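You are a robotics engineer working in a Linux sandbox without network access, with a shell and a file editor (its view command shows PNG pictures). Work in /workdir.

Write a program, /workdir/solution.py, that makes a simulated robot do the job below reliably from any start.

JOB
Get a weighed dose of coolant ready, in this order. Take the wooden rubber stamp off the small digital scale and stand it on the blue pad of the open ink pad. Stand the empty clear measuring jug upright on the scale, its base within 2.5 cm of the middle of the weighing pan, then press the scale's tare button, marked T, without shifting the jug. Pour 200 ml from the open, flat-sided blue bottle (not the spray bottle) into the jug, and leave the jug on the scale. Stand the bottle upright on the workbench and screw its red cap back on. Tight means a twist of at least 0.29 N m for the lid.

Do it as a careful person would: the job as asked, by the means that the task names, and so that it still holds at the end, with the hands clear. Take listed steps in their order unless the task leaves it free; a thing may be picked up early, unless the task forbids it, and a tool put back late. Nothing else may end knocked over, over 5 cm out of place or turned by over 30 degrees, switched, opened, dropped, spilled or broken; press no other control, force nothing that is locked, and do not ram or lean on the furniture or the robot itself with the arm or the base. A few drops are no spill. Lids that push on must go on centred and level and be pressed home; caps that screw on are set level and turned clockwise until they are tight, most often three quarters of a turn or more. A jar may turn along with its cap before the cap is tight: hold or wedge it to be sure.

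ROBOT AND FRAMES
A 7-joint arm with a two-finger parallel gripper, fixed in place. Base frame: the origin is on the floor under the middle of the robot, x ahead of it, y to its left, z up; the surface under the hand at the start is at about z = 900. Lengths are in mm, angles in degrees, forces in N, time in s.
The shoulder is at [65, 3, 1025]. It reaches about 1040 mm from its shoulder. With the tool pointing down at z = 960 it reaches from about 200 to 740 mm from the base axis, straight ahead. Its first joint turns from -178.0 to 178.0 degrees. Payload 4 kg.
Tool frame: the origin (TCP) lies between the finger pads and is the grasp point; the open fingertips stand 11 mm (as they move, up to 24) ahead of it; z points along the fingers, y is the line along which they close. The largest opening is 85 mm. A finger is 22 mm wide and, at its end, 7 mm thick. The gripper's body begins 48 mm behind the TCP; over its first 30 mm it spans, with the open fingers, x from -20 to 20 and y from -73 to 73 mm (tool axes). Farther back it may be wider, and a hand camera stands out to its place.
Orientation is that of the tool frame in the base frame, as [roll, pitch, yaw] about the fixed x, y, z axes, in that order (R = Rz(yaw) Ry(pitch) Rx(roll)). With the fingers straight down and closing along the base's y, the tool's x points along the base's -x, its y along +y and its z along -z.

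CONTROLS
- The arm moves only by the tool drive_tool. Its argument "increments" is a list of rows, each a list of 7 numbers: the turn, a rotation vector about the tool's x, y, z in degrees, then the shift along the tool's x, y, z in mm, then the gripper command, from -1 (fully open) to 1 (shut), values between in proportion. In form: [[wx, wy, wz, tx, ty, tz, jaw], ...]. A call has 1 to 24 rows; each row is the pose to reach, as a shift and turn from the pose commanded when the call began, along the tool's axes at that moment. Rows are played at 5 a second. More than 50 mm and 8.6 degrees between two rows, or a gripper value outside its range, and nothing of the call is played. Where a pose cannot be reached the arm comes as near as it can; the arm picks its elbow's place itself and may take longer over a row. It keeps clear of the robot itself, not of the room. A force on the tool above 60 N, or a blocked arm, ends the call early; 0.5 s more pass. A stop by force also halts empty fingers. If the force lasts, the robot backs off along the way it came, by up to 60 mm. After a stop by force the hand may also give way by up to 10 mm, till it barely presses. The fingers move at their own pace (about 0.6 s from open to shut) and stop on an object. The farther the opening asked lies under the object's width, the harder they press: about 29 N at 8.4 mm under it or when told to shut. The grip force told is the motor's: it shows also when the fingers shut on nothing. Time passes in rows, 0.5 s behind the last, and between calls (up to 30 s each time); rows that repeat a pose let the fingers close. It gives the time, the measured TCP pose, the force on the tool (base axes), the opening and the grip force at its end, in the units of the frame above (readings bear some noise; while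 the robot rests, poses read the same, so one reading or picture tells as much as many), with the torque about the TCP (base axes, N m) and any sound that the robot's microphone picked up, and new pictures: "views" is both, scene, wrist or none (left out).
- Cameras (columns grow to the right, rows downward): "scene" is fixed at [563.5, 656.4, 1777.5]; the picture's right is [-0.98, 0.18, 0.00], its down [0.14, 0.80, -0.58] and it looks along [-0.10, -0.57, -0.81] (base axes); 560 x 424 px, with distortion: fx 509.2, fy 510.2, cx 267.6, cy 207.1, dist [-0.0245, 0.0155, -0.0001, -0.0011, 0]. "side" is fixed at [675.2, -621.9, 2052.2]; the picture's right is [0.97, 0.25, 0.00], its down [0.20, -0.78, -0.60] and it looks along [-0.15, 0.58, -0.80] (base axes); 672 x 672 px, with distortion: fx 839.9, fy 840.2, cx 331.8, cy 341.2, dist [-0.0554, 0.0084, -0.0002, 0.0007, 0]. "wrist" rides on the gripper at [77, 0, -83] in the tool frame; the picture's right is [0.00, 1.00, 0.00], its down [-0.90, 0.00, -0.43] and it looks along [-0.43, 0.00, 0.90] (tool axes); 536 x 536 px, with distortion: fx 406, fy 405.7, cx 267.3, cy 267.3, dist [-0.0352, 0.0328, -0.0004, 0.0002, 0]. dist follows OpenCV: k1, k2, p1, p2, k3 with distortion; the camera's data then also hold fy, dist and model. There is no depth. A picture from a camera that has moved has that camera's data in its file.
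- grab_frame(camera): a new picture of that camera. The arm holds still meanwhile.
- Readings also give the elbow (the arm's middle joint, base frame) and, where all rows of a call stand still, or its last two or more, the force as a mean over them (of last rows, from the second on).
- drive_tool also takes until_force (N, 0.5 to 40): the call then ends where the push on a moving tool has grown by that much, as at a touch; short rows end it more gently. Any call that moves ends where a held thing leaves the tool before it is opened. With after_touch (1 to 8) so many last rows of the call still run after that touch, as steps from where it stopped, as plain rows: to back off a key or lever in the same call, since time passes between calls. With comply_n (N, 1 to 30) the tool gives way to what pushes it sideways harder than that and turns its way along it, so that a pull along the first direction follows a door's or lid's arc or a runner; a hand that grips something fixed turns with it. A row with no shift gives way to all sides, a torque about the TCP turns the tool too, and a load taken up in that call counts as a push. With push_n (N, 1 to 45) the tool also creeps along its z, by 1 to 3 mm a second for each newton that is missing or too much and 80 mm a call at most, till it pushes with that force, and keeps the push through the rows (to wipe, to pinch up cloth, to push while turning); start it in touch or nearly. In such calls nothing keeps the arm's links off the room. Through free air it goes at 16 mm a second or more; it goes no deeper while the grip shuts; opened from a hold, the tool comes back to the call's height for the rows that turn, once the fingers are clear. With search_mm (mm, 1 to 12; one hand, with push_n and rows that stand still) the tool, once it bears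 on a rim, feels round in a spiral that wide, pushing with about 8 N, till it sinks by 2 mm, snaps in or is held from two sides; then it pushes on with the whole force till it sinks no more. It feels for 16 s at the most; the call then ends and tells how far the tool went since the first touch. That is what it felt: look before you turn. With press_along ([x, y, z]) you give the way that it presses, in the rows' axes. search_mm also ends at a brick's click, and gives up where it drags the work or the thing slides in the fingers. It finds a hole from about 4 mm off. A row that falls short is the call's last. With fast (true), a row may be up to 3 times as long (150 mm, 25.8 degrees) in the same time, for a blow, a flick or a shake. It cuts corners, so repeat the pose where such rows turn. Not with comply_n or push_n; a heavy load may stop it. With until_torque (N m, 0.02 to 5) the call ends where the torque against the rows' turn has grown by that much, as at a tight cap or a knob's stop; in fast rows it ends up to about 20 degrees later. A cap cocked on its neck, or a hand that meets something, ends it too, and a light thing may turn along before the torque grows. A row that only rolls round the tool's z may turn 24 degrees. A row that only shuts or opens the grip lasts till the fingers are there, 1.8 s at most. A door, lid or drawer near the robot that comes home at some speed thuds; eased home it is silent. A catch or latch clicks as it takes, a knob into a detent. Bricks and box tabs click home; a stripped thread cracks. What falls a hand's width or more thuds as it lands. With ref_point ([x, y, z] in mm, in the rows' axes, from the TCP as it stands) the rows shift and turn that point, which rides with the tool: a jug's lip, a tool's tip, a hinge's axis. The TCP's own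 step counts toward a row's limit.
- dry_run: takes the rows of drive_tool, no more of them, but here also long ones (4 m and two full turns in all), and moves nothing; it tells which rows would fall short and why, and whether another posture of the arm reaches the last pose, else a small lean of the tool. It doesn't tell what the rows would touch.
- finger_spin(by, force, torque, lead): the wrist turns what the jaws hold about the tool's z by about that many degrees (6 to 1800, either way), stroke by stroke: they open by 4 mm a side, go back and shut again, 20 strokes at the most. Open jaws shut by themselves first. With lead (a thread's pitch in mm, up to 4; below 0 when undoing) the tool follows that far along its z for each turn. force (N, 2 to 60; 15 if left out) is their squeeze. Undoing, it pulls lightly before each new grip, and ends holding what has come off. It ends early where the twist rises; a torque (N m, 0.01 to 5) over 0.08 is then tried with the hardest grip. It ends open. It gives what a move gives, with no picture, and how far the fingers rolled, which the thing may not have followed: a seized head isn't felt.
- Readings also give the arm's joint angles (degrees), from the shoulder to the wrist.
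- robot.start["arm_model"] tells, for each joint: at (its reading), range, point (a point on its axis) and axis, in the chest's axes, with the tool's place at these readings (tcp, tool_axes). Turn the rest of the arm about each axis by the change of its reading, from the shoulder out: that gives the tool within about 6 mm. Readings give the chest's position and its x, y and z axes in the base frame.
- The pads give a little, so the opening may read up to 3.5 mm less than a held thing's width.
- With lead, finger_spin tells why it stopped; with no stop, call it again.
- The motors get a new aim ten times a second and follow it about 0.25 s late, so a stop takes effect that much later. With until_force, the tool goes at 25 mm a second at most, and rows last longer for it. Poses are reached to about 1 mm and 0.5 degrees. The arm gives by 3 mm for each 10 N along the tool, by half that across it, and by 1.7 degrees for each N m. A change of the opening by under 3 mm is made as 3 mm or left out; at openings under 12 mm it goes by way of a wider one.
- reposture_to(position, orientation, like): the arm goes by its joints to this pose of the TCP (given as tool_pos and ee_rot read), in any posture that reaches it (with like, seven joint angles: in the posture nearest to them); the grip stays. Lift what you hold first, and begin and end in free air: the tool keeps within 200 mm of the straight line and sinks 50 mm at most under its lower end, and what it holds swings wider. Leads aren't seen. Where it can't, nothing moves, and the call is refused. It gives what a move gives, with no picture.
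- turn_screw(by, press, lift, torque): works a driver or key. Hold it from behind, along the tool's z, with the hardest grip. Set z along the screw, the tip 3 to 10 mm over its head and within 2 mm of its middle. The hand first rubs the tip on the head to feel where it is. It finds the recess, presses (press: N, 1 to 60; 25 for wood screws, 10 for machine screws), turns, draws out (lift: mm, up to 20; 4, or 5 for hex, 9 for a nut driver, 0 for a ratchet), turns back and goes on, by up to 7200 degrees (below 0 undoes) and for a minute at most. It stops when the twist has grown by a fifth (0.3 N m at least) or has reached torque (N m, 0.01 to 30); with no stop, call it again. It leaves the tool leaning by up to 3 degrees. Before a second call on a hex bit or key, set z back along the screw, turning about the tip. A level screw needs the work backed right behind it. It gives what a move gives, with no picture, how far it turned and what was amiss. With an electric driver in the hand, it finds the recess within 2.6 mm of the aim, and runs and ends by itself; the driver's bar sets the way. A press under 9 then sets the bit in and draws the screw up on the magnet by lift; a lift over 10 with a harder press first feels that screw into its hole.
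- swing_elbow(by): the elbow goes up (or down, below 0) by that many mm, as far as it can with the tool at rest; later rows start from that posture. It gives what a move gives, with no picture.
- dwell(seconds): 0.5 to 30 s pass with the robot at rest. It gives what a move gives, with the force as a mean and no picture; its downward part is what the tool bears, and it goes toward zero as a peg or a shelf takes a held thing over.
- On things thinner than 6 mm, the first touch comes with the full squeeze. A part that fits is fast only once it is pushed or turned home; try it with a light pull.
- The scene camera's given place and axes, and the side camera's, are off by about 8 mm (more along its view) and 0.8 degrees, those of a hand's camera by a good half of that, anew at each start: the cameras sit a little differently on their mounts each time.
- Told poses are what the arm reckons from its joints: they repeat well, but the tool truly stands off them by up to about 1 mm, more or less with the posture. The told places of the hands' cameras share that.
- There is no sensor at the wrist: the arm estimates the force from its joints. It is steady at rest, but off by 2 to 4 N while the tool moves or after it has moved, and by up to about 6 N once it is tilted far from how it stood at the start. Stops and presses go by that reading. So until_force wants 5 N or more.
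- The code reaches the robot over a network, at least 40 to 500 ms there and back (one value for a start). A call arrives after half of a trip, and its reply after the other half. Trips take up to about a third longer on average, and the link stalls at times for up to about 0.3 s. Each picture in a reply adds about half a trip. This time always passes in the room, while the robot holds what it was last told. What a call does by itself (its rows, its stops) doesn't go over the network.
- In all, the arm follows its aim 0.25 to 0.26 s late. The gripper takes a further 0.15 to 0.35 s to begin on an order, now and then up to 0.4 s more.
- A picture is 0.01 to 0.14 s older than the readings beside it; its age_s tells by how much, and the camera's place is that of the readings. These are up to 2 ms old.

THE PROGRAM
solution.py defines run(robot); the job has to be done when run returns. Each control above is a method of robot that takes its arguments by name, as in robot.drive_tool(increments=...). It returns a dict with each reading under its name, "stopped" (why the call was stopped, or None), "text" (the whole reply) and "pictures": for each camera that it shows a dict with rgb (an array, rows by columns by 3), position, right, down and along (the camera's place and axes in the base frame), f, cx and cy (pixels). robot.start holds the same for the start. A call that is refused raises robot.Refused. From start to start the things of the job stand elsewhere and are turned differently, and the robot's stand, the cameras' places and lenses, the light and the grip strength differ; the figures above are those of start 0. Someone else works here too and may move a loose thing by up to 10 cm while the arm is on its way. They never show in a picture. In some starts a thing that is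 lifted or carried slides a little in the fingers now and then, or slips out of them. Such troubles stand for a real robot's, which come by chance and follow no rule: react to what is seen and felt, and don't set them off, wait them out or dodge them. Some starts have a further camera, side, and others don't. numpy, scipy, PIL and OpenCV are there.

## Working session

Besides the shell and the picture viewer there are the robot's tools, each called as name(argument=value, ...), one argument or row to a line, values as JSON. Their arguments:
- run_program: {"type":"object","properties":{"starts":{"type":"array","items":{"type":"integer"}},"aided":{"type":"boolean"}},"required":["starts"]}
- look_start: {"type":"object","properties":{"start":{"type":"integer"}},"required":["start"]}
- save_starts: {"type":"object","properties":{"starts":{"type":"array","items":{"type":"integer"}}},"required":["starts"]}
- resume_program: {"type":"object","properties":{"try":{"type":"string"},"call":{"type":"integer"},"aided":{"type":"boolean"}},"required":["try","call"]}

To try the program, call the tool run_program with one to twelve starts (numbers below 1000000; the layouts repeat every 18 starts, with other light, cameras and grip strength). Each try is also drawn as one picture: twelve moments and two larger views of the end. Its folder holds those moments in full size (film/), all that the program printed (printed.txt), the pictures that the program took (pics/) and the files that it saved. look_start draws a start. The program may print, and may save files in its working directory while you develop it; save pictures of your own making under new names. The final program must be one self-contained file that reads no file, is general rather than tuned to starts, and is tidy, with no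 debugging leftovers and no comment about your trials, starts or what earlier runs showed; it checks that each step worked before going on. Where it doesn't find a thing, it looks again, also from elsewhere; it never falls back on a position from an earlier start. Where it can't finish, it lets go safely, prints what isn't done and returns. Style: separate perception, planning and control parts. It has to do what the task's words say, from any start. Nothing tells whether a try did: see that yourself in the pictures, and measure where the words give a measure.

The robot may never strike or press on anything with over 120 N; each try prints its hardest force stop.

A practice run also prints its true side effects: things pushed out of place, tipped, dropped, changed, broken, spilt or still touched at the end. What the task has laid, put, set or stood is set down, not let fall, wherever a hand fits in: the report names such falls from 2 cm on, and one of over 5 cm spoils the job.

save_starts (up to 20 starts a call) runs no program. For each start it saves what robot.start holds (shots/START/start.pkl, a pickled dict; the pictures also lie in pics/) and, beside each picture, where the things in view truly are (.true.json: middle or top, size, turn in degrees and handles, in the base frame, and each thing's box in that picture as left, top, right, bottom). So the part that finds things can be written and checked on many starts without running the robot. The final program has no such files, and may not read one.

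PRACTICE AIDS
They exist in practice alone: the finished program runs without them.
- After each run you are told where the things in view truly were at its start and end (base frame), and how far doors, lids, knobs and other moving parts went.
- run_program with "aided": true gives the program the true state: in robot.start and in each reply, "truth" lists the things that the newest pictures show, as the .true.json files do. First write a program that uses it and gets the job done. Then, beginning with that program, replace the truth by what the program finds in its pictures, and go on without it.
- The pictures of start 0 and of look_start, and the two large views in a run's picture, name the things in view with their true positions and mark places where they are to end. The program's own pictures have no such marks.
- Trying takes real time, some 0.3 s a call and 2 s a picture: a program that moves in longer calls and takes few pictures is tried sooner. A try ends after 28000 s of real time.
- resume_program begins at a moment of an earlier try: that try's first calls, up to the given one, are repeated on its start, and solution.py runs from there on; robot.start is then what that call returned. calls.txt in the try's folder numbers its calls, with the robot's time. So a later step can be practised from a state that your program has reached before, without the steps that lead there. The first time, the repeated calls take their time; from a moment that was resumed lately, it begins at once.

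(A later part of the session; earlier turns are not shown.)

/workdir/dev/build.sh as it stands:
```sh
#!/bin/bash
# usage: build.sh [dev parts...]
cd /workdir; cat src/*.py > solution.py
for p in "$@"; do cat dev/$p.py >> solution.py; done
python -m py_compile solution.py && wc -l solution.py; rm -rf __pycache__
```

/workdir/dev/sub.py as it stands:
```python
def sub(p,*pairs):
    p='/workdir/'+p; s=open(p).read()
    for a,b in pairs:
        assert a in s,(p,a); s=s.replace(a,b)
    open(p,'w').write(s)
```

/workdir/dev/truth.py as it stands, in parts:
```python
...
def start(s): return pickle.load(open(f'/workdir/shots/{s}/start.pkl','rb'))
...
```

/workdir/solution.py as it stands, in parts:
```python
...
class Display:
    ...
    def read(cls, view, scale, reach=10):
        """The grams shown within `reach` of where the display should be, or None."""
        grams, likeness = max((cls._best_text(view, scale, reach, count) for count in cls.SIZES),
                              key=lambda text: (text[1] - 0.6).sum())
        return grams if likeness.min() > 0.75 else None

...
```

```bash
cd /workdir && cat dev/rec.py dev/watch.py dev/quick.py dev/x3.py dev/fake.py dev/logs.py; ls runs
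```

```text
# ---------------------------------------------------------------- dev recorder
import pickle as _pk, sys as _sys, time as _time, traceback as _tb
np.set_printoptions(precision=1, suppress=True, linewidth=200)
class Rec:
    def __init__(s, robot):
        s.r = robot; s.start = robot.start; s.Refused = robot.Refused; s.log = []; s.T = {}; s.last = robot.start; s.f = open('trace.txt', 'w')
        s.note('start', {}, robot.start)
    def note(s, name, kw, rep):
        t = rep.get('truth')
        if t:
            for x in (t['things'] if isinstance(t, dict) else t): s.T[x['name']] = x
        if 'tool_pos' in rep: s.last = rep
        fr = _sys._getframe(); st = []
        while fr: st.append(fr.f_code.co_name); fr = fr.f_back
        st = [x for x in st[2:][::-1] if x[0] not in '<_' and x not in ('run', 'main', 'attempt', 'picture', 'work')]
        e = dict(name=name, where='/'.join(st), kw=kw, T=dict(s.T), rep={k: v for k, v in s.last.items() if k not in ('pictures', 'truth')}, taken=rep.get('taken'))
        e['pics'] = {c: {**p, 'rgb': cv2.imencode('.png', p['rgb'], [cv2.IMWRITE_PNG_COMPRESSION, 0])[1]} for c, p in (rep.get('pictures') or {}).items()}
        J = globals().get('JOB')
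        if J is not None and hasattr(J, 'places'): e['places'] = dict(J.places)
        s.log.append(e)
        r = s.last
        if name == 'grab_frame': line = '      picture ' + kw['camera']
        else:
            extra = [l[:150] for l in rep.get('text', '').split('\n') if l.split(':')[0] not in ('clock', 'tool_pos', 'ee_rot', 'wrist_force', 'moment', 'finger_gap', 'finger_force', 'joint angles', 'elbow', 'chest position', 'chest axes', 'mean force') and not l.startswith('joints allow')]
            line = f"{r['clock']:.1f} {name[:6]} p{r['tool_pos']} F{r['wrist_force']} Mz{r['moment'][2]} gap {r['finger_gap']}/{r['finger_force']} q{[round(x) for x in r['joint angles']]} {extra or ''}"
        if 'like' in kw: line += ' miss %.0f' % np.abs(np.subtract(kw['like'], r['joint angles'])).max()
        print(len(s.log) - 1, e['where'], line, file=s.f, flush=True)
    def __getattr__(s, name):
        f = getattr(s.r, name)
        def call(**kw):
            try: rep = f(**kw)
            except s.Refused as x:
                print('REFUSED', name, x, np.round(kw.get('like',0)), file=s.f, flush=True); raise
            s.note(name, kw, rep); return rep
        return call
_init = Job.__init__
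def _new_init(self, robot):
    global JOB
    JOB = self; _init(self, robot)
Job.__init__ = _new_init
_run = run
def run(robot):
    global REC
    REC = Rec(robot); t = _time.time()
    try: globals().get('dev_run', _run)(REC)
    except Exception: _tb.print_exc(file=_sys.stdout)
    finally:
        _pk.dump(REC.log, open('log.pkl', 'wb')); print('calls', len(REC.log), 'pictures', sum(len(e['pics']) for e in REC.log), 'clock', REC.last['clock'], 'real', round(_time.time() - t), 'cpu', round(_time.process_time()))


# ---------------------------------------------------------------- dev: compare with the truth, log extras
_N=dict(stamp='rubber stamp',jug='measuring jug',bottle='coolant bottle',cap='lid',pad='ink',scale='bench scale pan')
def _true(name):
    t=REC.T.get(_N[name])
    if t is None: return np.full(3,np.nan)
    if 'top' in t: return np.array([*t['top'][:2],900.])
    p=np.array([*t['centre'][:2],t['foot_top_z'][0]])
    return p-14*turn('z',t.get('yaw',0))[:3,0] if name=='jug' else p
def _say(*a): print('   ',round(REC.last['clock']),*a); print('##',*a,file=REC.f)
def _wrap(cls,name):
    def deco(f):
        old=getattr(cls,name)
        def _w(self,*a,**k): return f(self,lambda:old(self,*a,**k),*a)
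        setattr(cls,name,_w)
    return deco
@_wrap(Job,'survey')
def _(self,go):
    go(); _say('survey',{n:round(float(norm(f[:3,3]-_true(n))),1) if n in _N else apply(inv(self.places['scale']),f[:3,3])[:2].round().tolist() for n,f in self.places.items()},'mount',self.eyes.mount[:3,3])
@_wrap(Handler,'confirm')
def _(self,go,*names):
    try: go()
    finally: print('## confirm',{n:round(float(norm(self.places[n][:3,3]-_true(n))),1) for n in {*names,*self.doubtful}},self.doubtful or '',file=REC.f)
@_wrap(Handler,'locate')
def _(self,go,name):
    old=self.places.get(name,np.eye(4))
    try: go()
    finally: new=self.places.get(name,np.eye(4)); _say('locate',name,'moved',round(apart(old,new)[0]),'error',new[:3,3]-_true(name),'tilt',REC.T.get(_N[name],{}).get('tilt'))
@_wrap(Doser,'_tip')
def _(self,go,tilt):
    n=len(REC.log)
    try: go()
    finally: _D.append(f"{self.arm.clock%100:.1f}:{self.tilt:.1f}({REC.T.get('coolant bottle',{}).get('tilt','')})={self.grams}"+'*'*(len(REC.log)-n-1))
@_wrap(Doser,'pour')
def _(self,go):
    global _D; _D=[]
    try: return go()
    finally: print('##',*_D,file=REC.f); _say('squeeze',self.arm.squeeze,'onset',next((d[5:] for d in _D if d.rstrip('*')[-2:]!='=0'),None),'last',*[d.split('=')[1] for d in _D[-7:]],'fallbacks',sum('*' in d for d in _D),'of',len(_D))

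def _rel(job):
    job.arm.picture('wrist'); return (REC.T['lid']['yaw']-REC.T['coolant bottle']['yaw']) if 'lid' in REC.T else 0
_TW=[]
@_wrap(Job,'twist')
def _(self,go,*a):
    r=_rel(self) if not _TW else _TW[0]
    if not _TW: _TW.append(r)
    q=self.arm.joints[6]; ok=go(); _TW.append(f"{(r-_rel(self))%360:.0f}{'+' if ok else '-'}({q-self.arm.joints[6]:.0f})"); return ok
@_wrap(Job,'tighten_cap')
def _(self,go):
    try: go()
    finally: _say('dabs',sum('seat_cap/feel' in e['where'] for e in REC.log),'turns',*_TW[1:])


# ---------------------------------------------------------------- dev: no liquid
_D=[]
def _dry(self):
    for _ in range(3): self._tip(3)
    return -1
Doser.pour=_dry


# ---------------------------------------------------------------- dev: go on from a logged moment
def dev_run(robot):
    import glob,re
    J=Job(robot)
    for f in sorted(glob.glob('/workdir/runs/02[12]*/trace.txt')):
        I=[int(m[1]) for m in re.finditer(r'(?m)^(\d+) \S+ ([\d.]+) \S+ p\[(.*?)\]',open(f).read()) if abs(float(m[2])-robot.start['clock'])<1 and norm(np.array(eval(m[3]))-robot.start['tool_pos'])<8]
        if I: break
    L=_pk.load(open(f.replace('trace.txt','log.pkl'),'rb'))
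    print(f,I,robot.start.get('stopped'),robot.start['finger_gap'])
    J.eyes.calibrate([{**e['pics']['wrist'],'rgb':cv2.imdecode(e['pics']['wrist']['rgb'],1)} for e in L if e['where'].startswith('survey') and 'wrist' in e['pics']][:9])
    J.places.update(L[I[0]]['places']); J.first_places=next(e['places'] for e in L if e['where'].startswith('move_stamp')); J.surveyed=True
    J.cameras=['wrist','scene']; REC.T.update(L[I[0]]['T'])
    steps=J.open_steps
    if '022' in f:
        J.doubtful.add('stamp'); J.open_steps=lambda:[s for s in steps() if 'stamp' in s[1]]
        return print(J.work())
    J.tared=True; J.arm.jaw=1.0; J.open_steps=lambda:[s for s in steps() if 'pour' in s[1]]
    J.held='bottle',Plan(None,OPEN,BODY_WIDTH,BODY_GRIP,BODY_LEAD,[]); b=J.places['bottle']
    J.way_back=[partial(J.arm.move,b@k) for k in BODY_LEAD]+[J.release,partial(J.lower,b@BODY_GRIP)]
    g=max(i for i in range(I[0]+1) if L[i]['where'].endswith('take/move/drive'))
    J.way_back+=[partial(J.arm.repose,np.array(e['rep']['joint angles'])) for e in L[g:I[0]] if e['name']!='grab_frame']
    try: J.watch_bottle()
    except Setback as s: print('seen:',s)
    J.recover(); print(J.work())
"""kinematic stand-in for the robot, to catch errors before a real try"""
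import sys; sys.path.insert(0,'/workdir/dev')
from world import *; from truth import *
import os,time
ns=lib(); globals().update({k:v for k,v in ns.items() if k not in('start','truth')})
class Fake:
    class Refused(Exception): pass
    def __init__(s,n,P=None):
        st=start(n); s.K=Kinematics(st['chest position']); s.q=np.array(st['joint angles']); s.P=P or full(truth(n),ns); s.gap=85; s.held=None; s.t=0; s.start=s.rep(); s.start['pictures']={'wrist':0,'scene':0}; s.worst=(999,); s.g_=0; s.maxtilt=0; s.top={}; s.flips=0
    def tool(s): return s.K.forward(s.q)[0]
    def rep(s,stopped=None):
        T=s.tool()
        if s.held: s.P[s.held]=T@s.g
        return {'tool_pos':T[:3,3],'ee_rot':Rotation.from_matrix(T[:3,:3]).as_euler('xyz',degrees=True),'joint angles':s.q,'finger_gap':s.gap,'finger_force':29,'wrist_force':[0,0,0],'moment':[0,0,0.4],'clock':s.t,'stopped':stopped,'text':stopped or '','chest position':[0,0,1024.8]}
    def check(s,trace,what):
        pl=Planner(s.K,s.P); T=s.K.forward(trace)[0]
        if what=='repose':
            s.flips+=trace[0,5]*trace[-1,5]<0
            if s.held: s.top[s.held]=max(s.top.get(s.held,0),round((T@s.g)[:,2,3].max()-900))
            sp=laden_spheres(s.held,inv(s.g),s.gap) if s.held else hand_spheres(s.gap)
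            a,b=pl.sweep(T,sp,(s.held,)),pl.arm_room(trace,(s.held,)); s.worst=min(s.worst,(round(a.min()),'hand',int(a.argmin()),round(s.t)),(round(b.min()),'arm',int(b.argmin()),round(s.t)))
    def grab_frame(s,camera): return {'pictures':{camera:0}}
    def dwell(s,seconds): s.t+=seconds; return s.rep()
    def reposture_to(s,position,orientation,like):
        if os.environ.get('V'): print('   ',round(s.t),np.round(like),np.round(position))
        s.check(np.linspace(s.q,like,30),'repose'); s.t+=np.abs(s.q-like).max()/20+1; s.q=np.array(like); return s.rep()
    def drive_tool(s,increments,**kw):
        R=np.array(increments); assert 1<=len(R)<=24
        T=s.tool(); path=np.array([T@nudge([*r[3:6],*r[:3]]) for r in R]); stop=None
        for a,b,r in zip([T,*path],path,R):
            d,an=apart(a,b); assert d<=50 and an<=(8.6 if np.abs(r[[0,1,3,4,5]]).max()>0 else 24),(d,an)
        if 'until_force' in kw and R[0,6]>.4 and kw['until_force']!=9: path=path[:-5]; stop='touch'
        if 'until_torque' in kw: stop='torque'; path=path[:20 if len(path)>20 else 6]
        tr,k=s.K.track(s.q[None],np.concatenate([path,path[-1:]])); s.q=np.clip(tr[0,-1],s.K.LOW,s.K.HIGH); dt=.2*len(R)+.7; s.t+=dt
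        if s.K.slack(tr).min()<0: print('   slack',s.K.slack(tr).min().round(1),tr[0,s.K.slack(tr).argmin()].round(),round(s.t))
        want=(1-R[-1,6])*42.5
        if s.held=='bottle':
            s.rep(); s.maxtilt=max(s.maxtilt,tilt_of(s.P['bottle']))
            for _ in range(20): s.g_+=dt/20*12.3*max(tilt_of(s.P['bottle'])-69.5-s.g_/23,0)**.75
        if want==0 and s.gap>0 and not s.held:
            s.gap=0; T=s.tool()
            for n in('stamp','jug','bottle','cap'):
                if Planner(s.K,{n:s.P[n]}).room(apply(T,[[0,0,12.]]),0)<6: s.held=n; s.g=inv(T)@s.P[n]; s.gap=57 if n=='bottle' and T[2,3]<1050 else dict(stamp=31.5,jug=7,bottle=34,cap=39.5)[n]
        elif want>0:
            if s.held and s.held!='cap':
                f=s.P[s.held]; s.P[s.held]=at_height(f,min((900,914,918),key=lambda z:abs(z-2-f[2,3])))
            s.held=None; s.gap=want
        return s.rep(stop)
class V:
    def covers(s,f): return False
class B:
    def bare(s,p,r,known):
        x,y,_=(apply(inv(F.P['folder']),p)+[-138,490,0]).T; return (x-r>-147)&(y-r>-170)
class FakeEyes:
    bench=B()
    def hand_view(s,*a): return V()
    def jug_has_moved(s,*a): return False
    def find_all(s): return dict(F.P)
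    def calibrate(s,v): return True
    def fit(s,name,v,guess):
        f=F.P[name]; return f@turn('z',180) if name in('stamp','bottle') and apart(f,guess)[1]>90 else f
    def find(s,name,*a): return F.P[name]
    def held_cap(s,*a): return F.P['cap']
    def holds_bottle(s,*a): return True
class FakeDisplay:
    def read(*a): return round(F.g_)
ns['Eyes']=FakeEyes; ns['Display']=FakeDisplay
def go(n,P=None):
    global F
    F=Fake(n,P); t=time.time(); notes=[]
    rs=Job.restand; po=Planner.pour
    def a(self,n,p): notes.append('restand '+n); rs(self,n,p)
    def b(self,q):
        p=po(self,q)
        if p: notes.append((p.side,int(p.last_tilt)))
        return p
    Job.restand=a; Planner.pour=b
    try: ns['run'](F)
    finally: Job.restand=rs; Planner.pour=po
    print('==',n,'time',round(F.t),'worst',F.worst,notes,F.top,F.flips,'cpu',round(time.time()-t),flush=True)
if __name__=='__main__':
    for n in [int(a) for a in sys.argv[1:]] or range(18): go(n)
import pickle,cv2,sys,glob,numpy as np
sys.path.insert(0,'/workdir/dev')
from world import *
np.set_printoptions(precision=1,suppress=True,linewidth=200)
def load(run):
    L=pickle.load(open(f'/workdir/runs/{run}/log.pkl','rb')); return L
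def pic(e,c='wrist'):
    p=dict(e['pics'][c]); p['rgb']=cv2.imdecode(p['rgb'],1); return p
def save(name,rgb): cv2.imwrite(f'/workdir/tmp/{name}.png',np.ascontiguousarray(rgb[...,::-1]))
def montage(name,ims,cols,w,labels=None):
    t=[]
    for i,im in enumerate(ims):
        im=cv2.resize(im,(w,int(w*ims[0].shape[0]/ims[0].shape[1])),interpolation=cv2.INTER_AREA if w<im.shape[1] else cv2.INTER_CUBIC)
        if im.ndim==2: im=np.dstack([im]*3)
        im=np.ascontiguousarray(im)
        if labels: cv2.putText(im,str(labels[i]),(2,12),0,.42,(255,255,0),1)
        t.append(im)
    t+=[t[0]*0]*(-len(t)%cols)
    save(name,np.vstack([np.hstack(t[i:i+cols]) for i in range(0,len(t),cols)]))
def project(p,pts):
    R=np.array([p['right'],p['down'],p['along']]); K=np.array([[p['f'],0,p['cx']],[0,p['fy'],p['cy']],[0,0,1]])
    q=(np.atleast_2d(pts)-p['position'])@R.T
    return cv2.projectPoints(q,np.zeros(3),np.zeros(3),K,np.array(p['dist']))[0][:,0]
002_start0
003_start0
004_start0
005_start0
006_start0
007_start0
008_start0
009_start0
010_start0
011_start1
011_start2
011_start3
012_start1
012_start2
012_start3
012_start4
012_start5
012_start6
014_start10
014_start13
014_start14
014_start16
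014_start17
014_start2
014_start3
014_start4
014_start5
014_start6
014_start7
014_start9
015_start14
016_start14
017_start14
018_start14
019_start11
019_start12
019_start13
019_start14
019_start15
019_start18
019_start19
019_start2
019_start21
019_start28
019_start8
019_start9
020_start20
020_start22
020_start23
020_start24
020_start25
020_start26
020_start27
020_start29
020_start31
020_start33
020_start34
020_start46
021_start20
021_start36
021_start37
021_start39
021_start41
021_start43
021_start45
021_start48
022_start20
022_start36
022_start37
022_start39
022_start43
022_start45
023_start36
```

```bash
cd /workdir && dev/build.sh rec watch quick x3 && (timeout 560 python dev/fake.py 0 1 2 3 4 5 6 7 8 > tmp/fa.txt 2>&1 & timeout 560 python dev/fake.py 9 10 11 12 13 14 15 16 17 > tmp/fb.txt 2>&1; wait); cat tmp/fa.txt tmp/fb.txt
```

```text
2036 solution.py
The scale shows 203 g.
== 0 time 333 worst (23, 'hand', 0, 211) ['restand bottle', (1, 95)] {'bottle': 110, 'cap': 296} 0 cpu 2
The scale shows 203 g.
== 1 time 340 worst (23, 'hand', 0, 217) ['restand bottle', (1, 95)] {'bottle': 110, 'cap': 301} 0 cpu 1
The scale shows 203 g.
== 2 time 309 worst (23, 'hand', 0, 186) [(1, 95)] {'bottle': 110, 'cap': 300} 0 cpu 2
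The scale shows 203 g.
== 3 time 349 worst (23, 'hand', 29, 163) ['restand bottle', (-1, 95)] {'bottle': 296, 'cap': 302} 0 cpu 5
The scale shows 203 g.
== 4 time 338 worst (23, 'hand', 0, 208) ['restand bottle', (1, 89)] {'bottle': 249, 'cap': 304} 0 cpu 1
The scale shows 203 g.
== 5 time 344 worst (23, 'hand', 0, 218) ['restand bottle', (1, 86)] {'bottle': 208, 'cap': 300} 0 cpu 3
The scale shows 203 g.
== 6 time 344 worst (23, 'hand', 0, 212) ['restand bottle', (1, 89)] {'bottle': 228, 'cap': 302} 0 cpu 1
The scale shows 203 g.
== 7 time 342 worst (17, 'arm', 27, 32) ['restand bottle', (-1, 95)] {'bottle': 260, 'cap': 299} 0 cpu 5
The scale shows 203 g.
== 8 time 342 worst (23, 'hand', 0, 207) ['restand bottle', (1, 89)] {'bottle': 230, 'cap': 518} 0 cpu 3
The scale shows 203 g.
== 9 time 323 worst (23, 'arm', 0, 0) ['restand bottle', (1, 95)] {'bottle': 110, 'cap': 297} 0 cpu 2
The scale shows 203 g.
== 10 time 341 worst (19, 'arm', 0, 236) ['restand bottle', (1, 95)] {'bottle': 110, 'cap': 302} 0 cpu 8
The scale shows 203 g.
== 11 time 342 worst (23, 'hand', 0, 211) ['restand bottle', (1, 89)] {'bottle': 212, 'cap': 301} 0 cpu 3
The scale shows 203 g.
== 12 time 362 worst (21, 'arm', 29, 179) ['restand bottle', (1, 95)] {'bottle': 301, 'cap': 298} 0 cpu 5
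The scale shows 203 g.
== 13 time 342 worst (23, 'hand', 0, 219) ['restand bottle', (1, 95)] {'bottle': 116, 'cap': 299} 0 cpu 4
The scale shows 203 g.
== 14 time 343 worst (22, 'hand', 1, 213) ['restand bottle', (1, 89)] {'bottle': 187, 'cap': 303} 0 cpu 5
The scale shows 203 g.
== 15 time 335 worst (23, 'hand', 0, 207) ['restand bottle', (1, 89)] {'bottle': 256, 'cap': 275} 0 cpu 4
The scale shows 203 g.
== 16 time 328 worst (23, 'hand', 0, 208) ['restand bottle', (1, 95)] {'bottle': 110, 'cap': 294} 0 cpu 2
The scale shows 203 g.
== 17 time 352 worst (23, 'hand', 0, 218) ['restand bottle', (1, 89)] {'bottle': 175, 'cap': 298} 0 cpu 4
```

```bash
cd /workdir && for r in 021_start36 021_start37 021_start45; do echo == $r; cat runs/$r/printed.txt | cut -c1-220 | head -20; done; sed -n 228,236p runs/021_start36/calls.txt | cut -c1-200; grep -n "^23[0-4] " runs/021_start36/trace.txt | cut -c1-260
```

```text
== 021_start36
    63 survey {'scale': 2.2, 'pad': 1.5, 'stamp': 1.6, 'bottle': 2.1, 'cap': 1.3, 'jug': 3.8, 'folder': [-134.0, 491.0], 'spray': [403.0, -156.0]} mount [-6.4  3.5 -2.6]
    108 handle skew 10 lean 75 goal [574.6 114.4] -30
Setback: the arm was stopped (stopped in row 6: the held thing left the tool; the commanded pose is now the measured one).
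    144 locate jug moved 114 error [-2.5 -1.5  0. ] tilt 0
Setback: name '_D' is not defined.
    300 locate bottle moved 35 error [-1.2 -0.7  0. ] tilt 0
Setback: name '_D' is not defined.
    364 locate bottle moved 20 error [-1.1 -0.8  0. ] tilt 0
Setback: name '_D' is not defined.
    430 locate bottle moved 2 error [-1.5 -0.3  0. ] tilt 0
Setback: name '_D' is not defined.
    497 locate bottle moved 1 error [-1.6 -1.3  0. ] tilt 0
Setback: the arm was stopped (stopped in row 6: the held thing left the tool; the commanded pose is now the measured one).
While backing off: the arm was stopped (stopped in row 4: the arm was blocked; the commanded pose is now the measured one).
While backing off: the arm was stopped (stopped in row 4: the arm was blocked; the commanded pose is now the measured one).
While backing off: the bottle is not in the fingers as it should be.
While backing off: the bottle is not in the fingers as it should be.
    538 locate bottle moved 0 error [  80.8   -2.1 -190. ] tilt 7
Setback: the bottle is not in the fingers as it should be.
While backing off: the bottle is not in the fingers as it should be.
== 021_start37
    54 survey {'scale': 0.9, 'pad': 1.5, 'bottle': 0.5, 'cap': 1.0, 'jug': 0.7, 'folder': [-135.0, 492.0], 'stamp': 0.5, 'spray': [403.0, -155.0]} mount [ 1.7 -1.1 -7.2]
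    103 handle skew 14 lean 45 goal [574.4 141.6] -30
Setback: the jug is not in the fingers as it should be.
    131 locate jug moved 111 error [-0.2  0.9  0. ] tilt 0
Setback: name '_D' is not defined.
    266 locate bottle moved 1 error [-0.3  0.   0. ] tilt 0
Setback: name '_D' is not defined.
    322 locate bottle moved 1 error [0.3 0.7 0. ] tilt 0
Setback: name '_D' is not defined.
    380 locate bottle moved 2 error [0.2 0.8 0. ] tilt 0
Setback: name '_D' is not defined.
    441 locate bottle moved 1 error [0.7 0.4 0. ] tilt 0
Setback: name '_D' is not defined.
    500 locate bottle moved 11 error [1.  0.2 0. ] tilt 0
Setback: name '_D' is not defined.
While backing off: the arm was stopped (the held thing left the tool; the commanded pose is now the measured one).
While backing off: the arm was stopped (stopped in row 5: the arm was blocked; the commanded pose is now the measured one).
While backing off: the arm was stopped (stopped in row 4: the arm was blocked; the commanded pose is now the measured one).
While backing off: the bottle is not in the fingers as it should be.
While backing off: the bottle is not in the fingers as it should be.
== 021_start45
    66 survey {'scale': 2.6, 'pad': 1.5, 'stamp': 2.0, 'bottle': 1.1, 'cap': 1.8, 'jug': 2.3, 'folder': [-133.0, 492.0], 'spray': [404.0, -156.0]} mount [-4.  -1.3  2.8]
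    107 handle skew 14 lean 75 goal [417.9 676.4] 15
Setback: the arm was stopped (stopped in row 5: the held thing left the tool; the commanded pose is now the measured one).
    150 locate jug moved 121 error [-3.4  0.3  0. ] tilt 0
Setback: not where it was: the jug.
    164 locate jug moved 55 error [-3.4  2.   0. ] tilt 0
Setback: there is no room to take the bottle.
Setback: name '_D' is not defined.
    352 locate bottle moved 16 error [-0.4  0.5  0. ] tilt 0
Setback: name '_D' is not defined.
    432 locate bottle moved 4 error [-0.3  1.   0. ] tilt 0
Setback: the arm was stopped (stopped in row 6: the held thing left the tool; the commanded pose is now the measured one).
While backing off: the arm fell short of its way.
While backing off: the arm fell short of its way.
    491 locate bottle moved 0 error [  83.1   84.  -217. ] tilt 56
Setback: the arm fell short of its way.
    525 locate bottle moved 0 error [  83.1   83.  -210. ] tilt 53
Setback: the arm fell short of its way.
Not done: pour the dose and stand the bottle on the bench.
Not done: screw the cap on.
228 507.6 s grab_frame
229 513.9 s drive_tool
230 515.5 s drive_tool
231 517.5 s drive_tool
232 519.4 s drive_tool
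233 520.7 s dwell
234 522.8 s drive_tool
235 524.2 s dwell
236 525.8 s drive_tool
264:230 pour/take/feel/drive 515.5 drive_ p[481.7, 148.2, 1008.5] F[-4.5, 0.7, -0.4] Mz0.49 gap 85.2/0.1 q[64, 43, 6, 110, 69, 87, -152] 
265:231 pour/take/grip/hold_still 517.5 drive_ p[481.7, 148.8, 1008.4] F[-3.8, 1.0, -1.7] Mz0.66 gap 57.1/27.8 q[64, 43, 6, 110, 69, 87, -153] 
266:232 pour/take/move/drive 519.4 drive_ p[481.3, 148.3, 1111.8] F[-2.5, -0.6, -2.3] Mz0.48 gap 36.4/27.8 q[64, 31, 5, 106, 70, 93, -138] ['stopped in row 6: the held thing left the tool; the commanded pose is now the measured one']
267:233 recover/wait 520.7 dwell p[481.4, 148.5, 1111.8] F[-3.9, -0.6, -2.2] Mz0.59 gap 36.4/28.0 q[64, 31, 5, 106, 70, 93, -138] 
268:234 recover/go_back/set_down/move/drive 522.8 drive_ p[473.5, 141.7, 1103.9] F[-5.3, -1.6, -1.2] Mz0.65 gap 39.6/28.2 q[65, 38, 6, 110, 73, 99, -150] ['stops so far: 1', 'stopped in row 4: the arm was blocked; the commanded pose is now the measured one']
```

resume_program(
  try="021_start36",
  call=232,
  aided=true,
)

```text
start 36: the program ran to its end; ended at 594 s after 35 calls; force stops 0; side effects: none; picture: runs/024_start36/film.png
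truly, at the start (base frame, mm): rubber stamp middle [464.0, -70.0, 957.0], turned 0.0 degrees; ink top [736.0, 27.0, 914.0], turned 1.0 degrees; measuring jug middle [752.0, 316.0, 972.0], turned 0.0 degrees; bench scale pan top [464.0, -70.0, 918.0], turned -90.0 degrees; bench scale tare button middle [360.0, -125.0, 919.0], slid to -0.0 (shut 0.0, open 2.0); coolant bottle middle [432.0, 174.0, 1011.0], turned 97.0 degrees; workbench top top [646.0, -20.0, 900.0], turned -90.0 degrees; bench scale middle [446.0, -70.0, 909.0], turned -90.0 degrees; lid middle [380.0, 270.0, 911.0], turned 0.0 degrees
truly, at the end (base frame, mm): rubber stamp middle [738.0, 26.0, 953.0], turned 0.0 degrees; ink top [736.0, 27.0, 914.0], turned 1.0 degrees; measuring jug middle [480.0, -81.0, 990.0], turned -3.0 degrees; bench scale pan top [464.0, -70.0, 918.0], turned -90.0 degrees; bench scale tare button middle [360.0, -125.0, 919.0], slid to -0.0 (shut 0.0, open 2.0); coolant bottle middle [493.0, 135.0, 1011.0], turned 131.0 degrees; workbench top top [646.0, -20.0, 900.0], turned -90.0 degrees; lid middle [380.0, 270.0, 911.0], turned 0.0 degrees; folder bending handle middle [427.0, 420.0, 962.0], turned to -0.0 degrees (shut 0.0, open 100.0); folder clamp middle [637.0, 420.0, 1064.0], turned to 80.0 degrees (shut 0.0, open 80.0); bench scale middle [446.0, -70.0, 909.0], turned -90.0 degrees; ink pad middle [736.0, 63.0, 908.0], turned 1.0 degrees
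truly, parts that move: bench scale tare button slides from 0 (shut) to 2 (open) mm: -0 at the start, -0 to 1.5 on the way, -0 at the end; folder bending handle turns from 0 (shut) to 100 (open) degrees: -0 at the start, -0 to -0 on the way, -0 at the end; folder clamp turns from 0 (shut) to 80 (open) degrees: 80 at the start, 80 to 80 on the way, 80 at the end; press lever turns from 0 (shut) to 80 (open) degrees: -0 at the start, -0 to -0 on the way, -0 at the end; degreaser bottle trigger turns from 0 (shut) to 20 (open) degrees: -0 at the start, -0 to -0 on the way, -0 at the end; middle workbench drawer slides from 0 (shut) to 445 (open) mm: 0 at the start, 0 to 0 on the way, 0 at the end; middle right parts cabinet drawer slides from 0 (shut) to 125 (open) mm: 0 at the start, 0 to 0 on the way, 0 at the end; bottom right parts cabinet drawer slides from 0 (shut) to 125 (open) mm: 0 at the start, 0 to 0 on the way, 0 at the end
/workdir/runs/021_start36/trace.txt [232] stopped in row 6: the held thing left the tool; the commanded pose is now the measured one 36.4
seen: the bottle is not in the fingers as it should be
    537 locate bottle moved 17 error [-2.1 -1.4  0. ] tilt 0
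The scale shows -1 g.
[]
calls 36 pictures 11 clock 593.1 real 195 cpu 6
```

resume_program(
  try="021_start45",
  call=203,
  aided=true,
)

```text
start 45: the program ran to its end; ended at 447 s after 0 calls; force stops 0; side effects: oil is still touched; picture: runs/025_start45/film.png
truly, at the start (base frame, mm): rubber stamp middle [378.0, 208.0, 957.0], turned 45.0 degrees; ink top [470.0, 430.0, 914.0], turned 20.0 degrees; measuring jug middle [310.0, 727.0, 972.0], turned 45.0 degrees; bench scale pan top [378.0, 208.0, 918.0], turned -45.0 degrees; bench scale tare button middle [343.0, 95.0, 919.0], slid to -0.0 (shut 0.0, open 2.0); coolant bottle middle [240.0, 286.0, 1011.0], turned 56.0 degrees; workbench top top [471.0, 372.0, 900.0], turned -45.0 degrees; bench scale middle [365.0, 195.0, 909.0], turned -45.0 degrees; thick steel plate middle [556.0, -24.0, 901.0], turned 136.0 degrees
truly, at the end (base frame, mm): rubber stamp middle [470.0, 432.0, 953.0], turned 15.0 degrees; ink top [470.0, 430.0, 914.0], turned 20.0 degrees; measuring jug middle [419.0, 195.0, 990.0], turned 38.0 degrees; bench scale pan top [378.0, 208.0, 918.0], turned -45.0 degrees; bench scale tare button middle [343.0, 95.0, 919.0], slid to -0.0 (shut 0.0, open 2.0); coolant bottle middle [258.0, 373.0, 1012.0], turned 1.0 degrees; workbench top top [471.0, 372.0, 900.0], turned -45.0 degrees; bench scale middle [365.0, 195.0, 909.0], turned -45.0 degrees; ink pad middle [458.0, 464.0, 908.0], turned 20.0 degrees; lid middle [78.0, 389.0, 911.0], turned 45.0 degrees; folder clamp middle [153.0, 676.0, 1064.0], turned to 80.0 degrees (shut 0.0, open 80.0); folder bending handle middle [5.0, 528.0, 962.0], turned to -0.0 degrees (shut 0.0, open 100.0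); middle workbench drawer middle [380.0, 281.0, 777.0], slid to 0.0 (shut 0.0, open 445.0); sponge middle [683.0, 301.0, 916.0]
truly, parts that move: bench scale tare button slides from 0 (shut) to 2 (open) mm: -0 at the start, -0 to 1.6 on the way, -0 at the end; folder bending handle turns from 0 (shut) to 100 (open) degrees: -0 at the start, -0 to -0 on the way, -0 at the end; folder clamp turns from 0 (shut) to 80 (open) degrees: 80 at the start, 80 to 80 on the way, 80 at the end; degreaser bottle trigger turns from 0 (shut) to 20 (open) degrees: -0 at the start, -0 to -0 on the way, -0 at the end; middle workbench drawer slides from 0 (shut) to 445 (open) mm: 0 at the start, 0 to 0 on the way, 0 at the end; middle right parts cabinet drawer slides from 0 (shut) to 125 (open) mm: 0 at the start, 0 to 0 on the way, 0 at the end; bottom right parts cabinet drawer slides from 0 (shut) to 125 (open) mm: 0 at the start, 0 to 0 on the way, 0 at the end; top right parts cabinet drawer slides from 0 (shut) to 125 (open) mm: 0 at the start, 0 to 0 on the way, 0 at the end
/workdir/runs/022_start45/trace.txt [] stopped in row 6: the held thing left the tool; the commanded pose is now the measured one 35.3
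Traceback (most recent call last):
  File "solution.py", line 1947, in run
    try: globals().get('dev_run', _run)(REC)
         ~~~~~~~~~~~~~~~~~~~~~~~~~~~~~~^^^^^
  File "solution.py", line 2023, in dev_run
    J.places.update(L[I[0]]['places']); J.first_places=next(e['places'] for e in L if e['where'].startswith('move_stamp')); J.surveyed=True
                      ~^^^
IndexError: list index out of range
calls 1 pictures 0 clock 446.7 real 1 cpu 2
```

resume_program(
  try="022_start36",
  call=37,
  aided=true,
)

```text
start 36: the program ran to its end; ended at 203 s after 49 calls; force stops 0; side effects: none; picture: runs/026_start36/film.png
truly, at the start (base frame, mm): rubber stamp middle [464.0, -70.0, 957.0], turned 0.0 degrees; ink top [736.0, 27.0, 914.0], turned 1.0 degrees; measuring jug middle [752.0, 316.0, 972.0], turned 0.0 degrees; bench scale pan top [464.0, -70.0, 918.0], turned -90.0 degrees; bench scale tare button middle [360.0, -125.0, 919.0], slid to -0.0 (shut 0.0, open 2.0); coolant bottle middle [432.0, 174.0, 1011.0], turned 97.0 degrees; workbench top top [646.0, -20.0, 900.0], turned -90.0 degrees; bench scale middle [446.0, -70.0, 909.0], turned -90.0 degrees; lid middle [380.0, 270.0, 911.0], turned 0.0 degrees
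truly, at the end (base frame, mm): rubber stamp middle [739.0, 26.0, 953.0], turned -3.0 degrees; ink top [736.0, 27.0, 914.0], turned 0.0 degrees; measuring jug middle [752.0, 316.0, 972.0], turned 0.0 degrees; bench scale pan top [464.0, -70.0, 918.0], turned -90.0 degrees; bench scale tare button middle [360.0, -125.0, 919.0], slid to -0.0 (shut 0.0, open 2.0); coolant bottle middle [432.0, 174.0, 1011.0], turned 97.0 degrees; workbench top top [646.0, -20.0, 900.0], turned -90.0 degrees; ink pad middle [736.0, 63.0, 908.0], turned 0.0 degrees; sponge middle [746.0, -220.0, 916.0]; degreaser bottle middle [876.0, -220.0, 1012.0], turned -160.0 degrees; degreaser bottle trigger middle [905.0, -210.0, 1080.0], turned to -0.0 degrees (shut 0.0, open 20.0); bench scale middle [446.0, -70.0, 909.0], turned -90.0 degrees; middle workbench drawer middle [517.0, -20.0, 777.0], slid to 0.0 (shut 0.0, open 445.0); folder clamp middle [637.0, 420.0, 1064.0], turned to 80.0 degrees (shut 0.0, open 80.0); sanding block middle [626.0, -380.0, 915.0], turned 80.0 degrees; lid middle [380.0, 270.0, 911.0], turned 0.0 degrees
truly, parts that move: bench scale tare button slides from 0 (shut) to 2 (open) mm: -0 at the start, -0 to -0 on the way, -0 at the end; degreaser bottle trigger turns from 0 (shut) to 20 (open) degrees: -0 at the start, -0 to -0 on the way, -0 at the end; middle workbench drawer slides from 0 (shut) to 445 (open) mm: 0 at the start, 0 to 0 on the way, 0 at the end; folder clamp turns from 0 (shut) to 80 (open) degrees: 80 at the start, 80 to 80 on the way, 80 at the end
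/workdir/runs/022_start36/trace.txt [37] None 85.2
    109 locate stamp moved 68 error [-33.   26.3  15.6] tilt 89
[]
calls 50 pictures 11 clock 202.0 real 137 cpu 5
```

```bash
cd /workdir && grep -n "left the tool" runs/021_start45/trace.txt runs/021_start37/trace.txt | cut -c1-300; sed -n 200,205p runs/021_start45/calls.txt; grep -E "^(25[0-9]|26[0-6]) " runs/021_start37/trace.txt | cut -c1-220
```

```text
runs/021_start45/trace.txt:60:50 move_jug/restand/transfer/advance/move/drive 137.8 drive_ p[476.0, 708.4, 1042.5] F[-1.9, 3.8, 1.1] Mz0.02 gap 0.0/17.4 q[32, 58, -21, 60, -73, 47, 110] ['stopped in row 5: the held thing left the tool; the commanded pose is now the measured one']
runs/021_start45/trace.txt:241:203 pour/take/move/drive 457.5 drive_ p[290.5, 367.0, 1117.5] F[-4.2, 0.2, -2.4] Mz-0.06 gap 33.5/19.6 q[88, 27, -18, 114, 78, 100, -144] ['stopped in row 6: the held thing left the tool; the commanded pose is now the measured one']
runs/021_start37/trace.txt:301:264 recover/go_back/repose 542.5 repost p[370.1, 162.2, 1112.6] F[1.2, 0.3, 3.1] Mz0.01 gap 33.3/22.6 q[85, 24, 14, 111, 56, 96, -140] ['stopped: the held thing left the tool; the commanded pose is now the measured one'] miss 14
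200 451.6 s drive_tool
201 453.2 s drive_tool
202 455.3 s drive_tool
203 457.5 s drive_tool
204 458.9 s dwell
205 461.3 s drive_tool
250 pour/take/feel/drive 518.6 drive_ p[343.4, 212.4, 1013.8] F[4.3, 1.4, 3.0] Mz-0.18 gap 85.1/0.0 q[87, 38, 0, 123, 62, 91, -163] 
251 pour/take/feel/drive 520.1 drive_ p[357.4, 204.2, 1008.1] F[3.1, 3.1, 2.9] Mz-0.23 gap 85.1/0.1 q[86, 39, 1, 124, 64, 89, -164] 
252 pour/take/grip/hold_still 522.2 drive_ p[357.1, 204.0, 1008.1] F[3.4, 2.5, 1.2] Mz-0.34 gap 57.1/23.7 q[86, 39, 1, 124, 64, 88, -164] 
253 pour/take/move/drive 524.2 drive_ p[357.5, 204.3, 1118.7] F[5.5, 3.5, -10.1] Mz-0.47 gap 57.7/23.5 q[86, 23, 1, 119, 65, 97, -146] 
254 pour/follow/repose 527.2 repost p[405.0, 124.0, 1111.4] F[1.0, -0.7, -9.1] Mz-0.03 gap 57.7/24.0 q[87, 30, 51, 91, 31, 91, -122]  miss 0
255 pour/swing_to/glide/drive 528.1 drive_ p[405.3, 124.3, 1111.6] F[0.7, -0.7, -7.8] Mz0.13 gap 57.7/24.0 q[86, 31, 51, 91, 30, 91, -122] 
256 pour/watch_jug       picture side
257 pour/watch_jug       picture scene
258 pour/swing_to/glide/drive 532.6 drive_ p[431.5, 87.5, 1122.1] F[-1.2, -1.2, -5.6] Mz0.23 gap 57.7/23.8 q[78, 19, 55, 87, 20, 87, -125] 
259 pour/watch_jug       picture side
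260 pour/watch_jug       picture scene
261 pour/drive 535.3 drive_ p[425.0, 93.0, 1123.1] F[1.3, -1.0, -7.7] Mz-0.01 gap 57.7/24.1 q[80, 15, 54, 90, 20, 86, -124] 
262 recover/wait 536.6 dwell p[425.2, 92.9, 1123.1] F[1.0, -0.9, -7.3] Mz-0.02 gap 57.7/23.8 q[80, 15, 54, 90, 21, 86, -125] 
263 recover/go_back/swing_to/glide/drive 540.0 drive_ p[405.3, 123.6, 1111.3] F[0.8, -2.6, -7.2] Mz0.04 gap 57.7/23.4 q[87, 30, 50, 92, 31, 91, -123] 
264 recover/go_back/repose 542.5 repost p[370.1, 162.2, 1112.6] F[1.2, 0.3, 3.1] Mz0.01 gap 33.3/22.6 q[85, 24, 14, 111, 56, 96, -140] ['stopped: the held thing left the tool; the commanded pose is now the measured one']
265 recover/wait 543.7 dwell p[370.1, 162.8, 1112.7] F[0.5, -0.5, -4.0] Mz0.05 gap 33.3/23.0 q[85, 24, 15, 111, 55, 96, -140] 
266 recover/go_back/set_down/move/drive 545.7 drive_ p[356.2, 184.1, 1096.5] F[4.7, -0.1, -0.2] Mz0.12 gap 43.1/23.4 q[92, 32, 11, 123, 64, 96, -156] ['stops so far: 1', 'stopped in row 5: the arm was blocked; the comman
```

```bash
cd /workdir && python - <<'E'
import sys; sys.path.insert(0,'dev')
from sub import sub
sub('dev/x3.py',("abs(float(m[2])-robot.start['clock'])<1 and norm(np.array(eval(m[3]))-robot.start['tool_pos'])<8]","abs(float(m[2])-robot.start['clock'])<15 and norm(np.array(eval(m[3]))-robot.start['tool_pos'])<8]"))
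E
dev/build.sh rec watch quick x3
```

```text
2036 solution.py
```

resume_program(
  try="021_start37",
  call=258,
  aided=true,
)

```text
start 37: the program ran to its end; ended at 606 s after 40 calls; force stops 0; side effects: none; picture: runs/027_start37/film.png
truly, at the start (base frame, mm): rubber stamp middle [414.0, -20.0, 957.0], turned 0.0 degrees; ink top [833.0, -35.0, 914.0], turned 6.0 degrees; measuring jug middle [629.0, 142.0, 972.0], turned 0.0 degrees; bench scale pan top [414.0, -20.0, 918.0], turned -90.0 degrees; bench scale tare button middle [310.0, -75.0, 919.0], slid to -0.0 (shut 0.0, open 2.0); coolant bottle middle [307.0, 223.0, 1011.0], turned 94.0 degrees; workbench top top [596.0, 30.0, 900.0], turned -90.0 degrees; bench scale middle [396.0, -20.0, 909.0], turned -90.0 degrees; thick steel plate middle [376.0, -310.0, 901.0], turned 91.0 degrees; sanding block middle [576.0, -330.0, 915.0], turned 80.0 degrees
truly, at the end (base frame, mm): rubber stamp middle [836.0, -36.0, 953.0], turned 7.0 degrees; ink top [833.0, -35.0, 914.0], turned 6.0 degrees; measuring jug middle [428.0, -30.0, 990.0], turned -3.0 degrees; bench scale pan top [414.0, -20.0, 918.0], turned -90.0 degrees; bench scale tare button middle [310.0, -75.0, 919.0], slid to -0.0 (shut 0.0, open 2.0); coolant bottle middle [373.0, 155.0, 1011.0], turned 124.0 degrees; workbench top top [596.0, 30.0, 900.0], turned -90.0 degrees; lid middle [330.0, 320.0, 911.0], turned 0.0 degrees; folder bending handle middle [377.0, 470.0, 962.0], turned to -0.0 degrees (shut 0.0, open 100.0); bench scale middle [396.0, -20.0, 909.0], turned -90.0 degrees; folder clamp middle [587.0, 470.0, 1064.0], turned to 80.0 degrees (shut 0.0, open 80.0)
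truly, parts that move: bench scale tare button slides from 0 (shut) to 2 (open) mm: -0 at the start, -0 to 1.6 on the way, -0 at the end; folder bending handle turns from 0 (shut) to 100 (open) degrees: -0 at the start, -0 to -0 on the way, -0 at the end; folder clamp turns from 0 (shut) to 80 (open) degrees: 80 at the start, 80 to 80 on the way, 80 at the end; press lever turns from 0 (shut) to 80 (open) degrees: -0 at the start, -0 to -0 on the way, -0 at the end; degreaser bottle trigger turns from 0 (shut) to 20 (open) degrees: -0 at the start, -0 to -0 on the way, -0 at the end; middle workbench drawer slides from 0 (shut) to 445 (open) mm: 0 at the start, 0 to 0 on the way, 0 at the end
/workdir/runs/021_start37/trace.txt [258] None 57.7
seen: the bottle has slid
While backing off: the arm was stopped (the held thing left the tool; the commanded pose is now the measured one).
    556 locate bottle moved 2 error [ 0.6 -0.9  0. ] tilt 0
The scale shows -1 g.
[]
calls 41 pictures 12 clock 605.6 real 192 cpu 6
```

```bash
cd /workdir && dev/build.sh && awk 'length>120 {print FILENAME":"FNR": "length}' src/*.py; python - <<'E'
import ast,re,collections
src=open('/workdir/solution.py').read()
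t=ast.parse(src)
defs=[]
for n in ast.walk(t):
    if isinstance(n,(ast.FunctionDef,ast.ClassDef)): defs.append(n.name)
    elif isinstance(n,ast.Name) and isinstance(n.ctx,ast.Store): defs.append(n.id)
    elif isinstance(n,ast.Attribute) and isinstance(n.ctx,ast.Store): defs.append(n.attr)
    elif isinstance(n,ast.arg): defs.append(n.arg)
    elif isinstance(n,ast.alias): defs.append(n.asname or n.name)
used={n.id for n in ast.walk(t) if isinstance(n,ast.Name) and isinstance(n.ctx,ast.Load)}|{n.attr for n in ast.walk(t) if isinstance(n,ast.Attribute) and isinstance(n.ctx,ast.Load)}
print(sorted(set(defs)-used))
# unused args per function
for n in ast.walk(t):
    if isinstance(n,ast.FunctionDef):
        u={m.id for m in ast.walk(n) if isinstance(m,ast.Name) and isinstance(m.ctx,ast.Load)}
        s={m.id for m in ast.walk(n) if isinstance(m,ast.Name) and isinstance(m.ctx,ast.Store)}
        x=({a.arg for a in n.args.args+n.args.kwonlyargs}|s)-u-{'_'}
        if x: print(n.name,x)
E
python -m pyflakes solution.py 2>&1 | head; python -m pycodestyle --max-line-length=120 solution.py 2>&1 | head
```

```text
1900 solution.py
src/00_head.py:157: 123
src/10_perception.py:193: 125
src/15_display.py:48: 121
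src/20_planning.py:565: 124
src/40_job.py:170: 122
src/40_job.py:345: 121
['_']
python3.13: No module named pyflakes
python3.13: No module named pycodestyle
```

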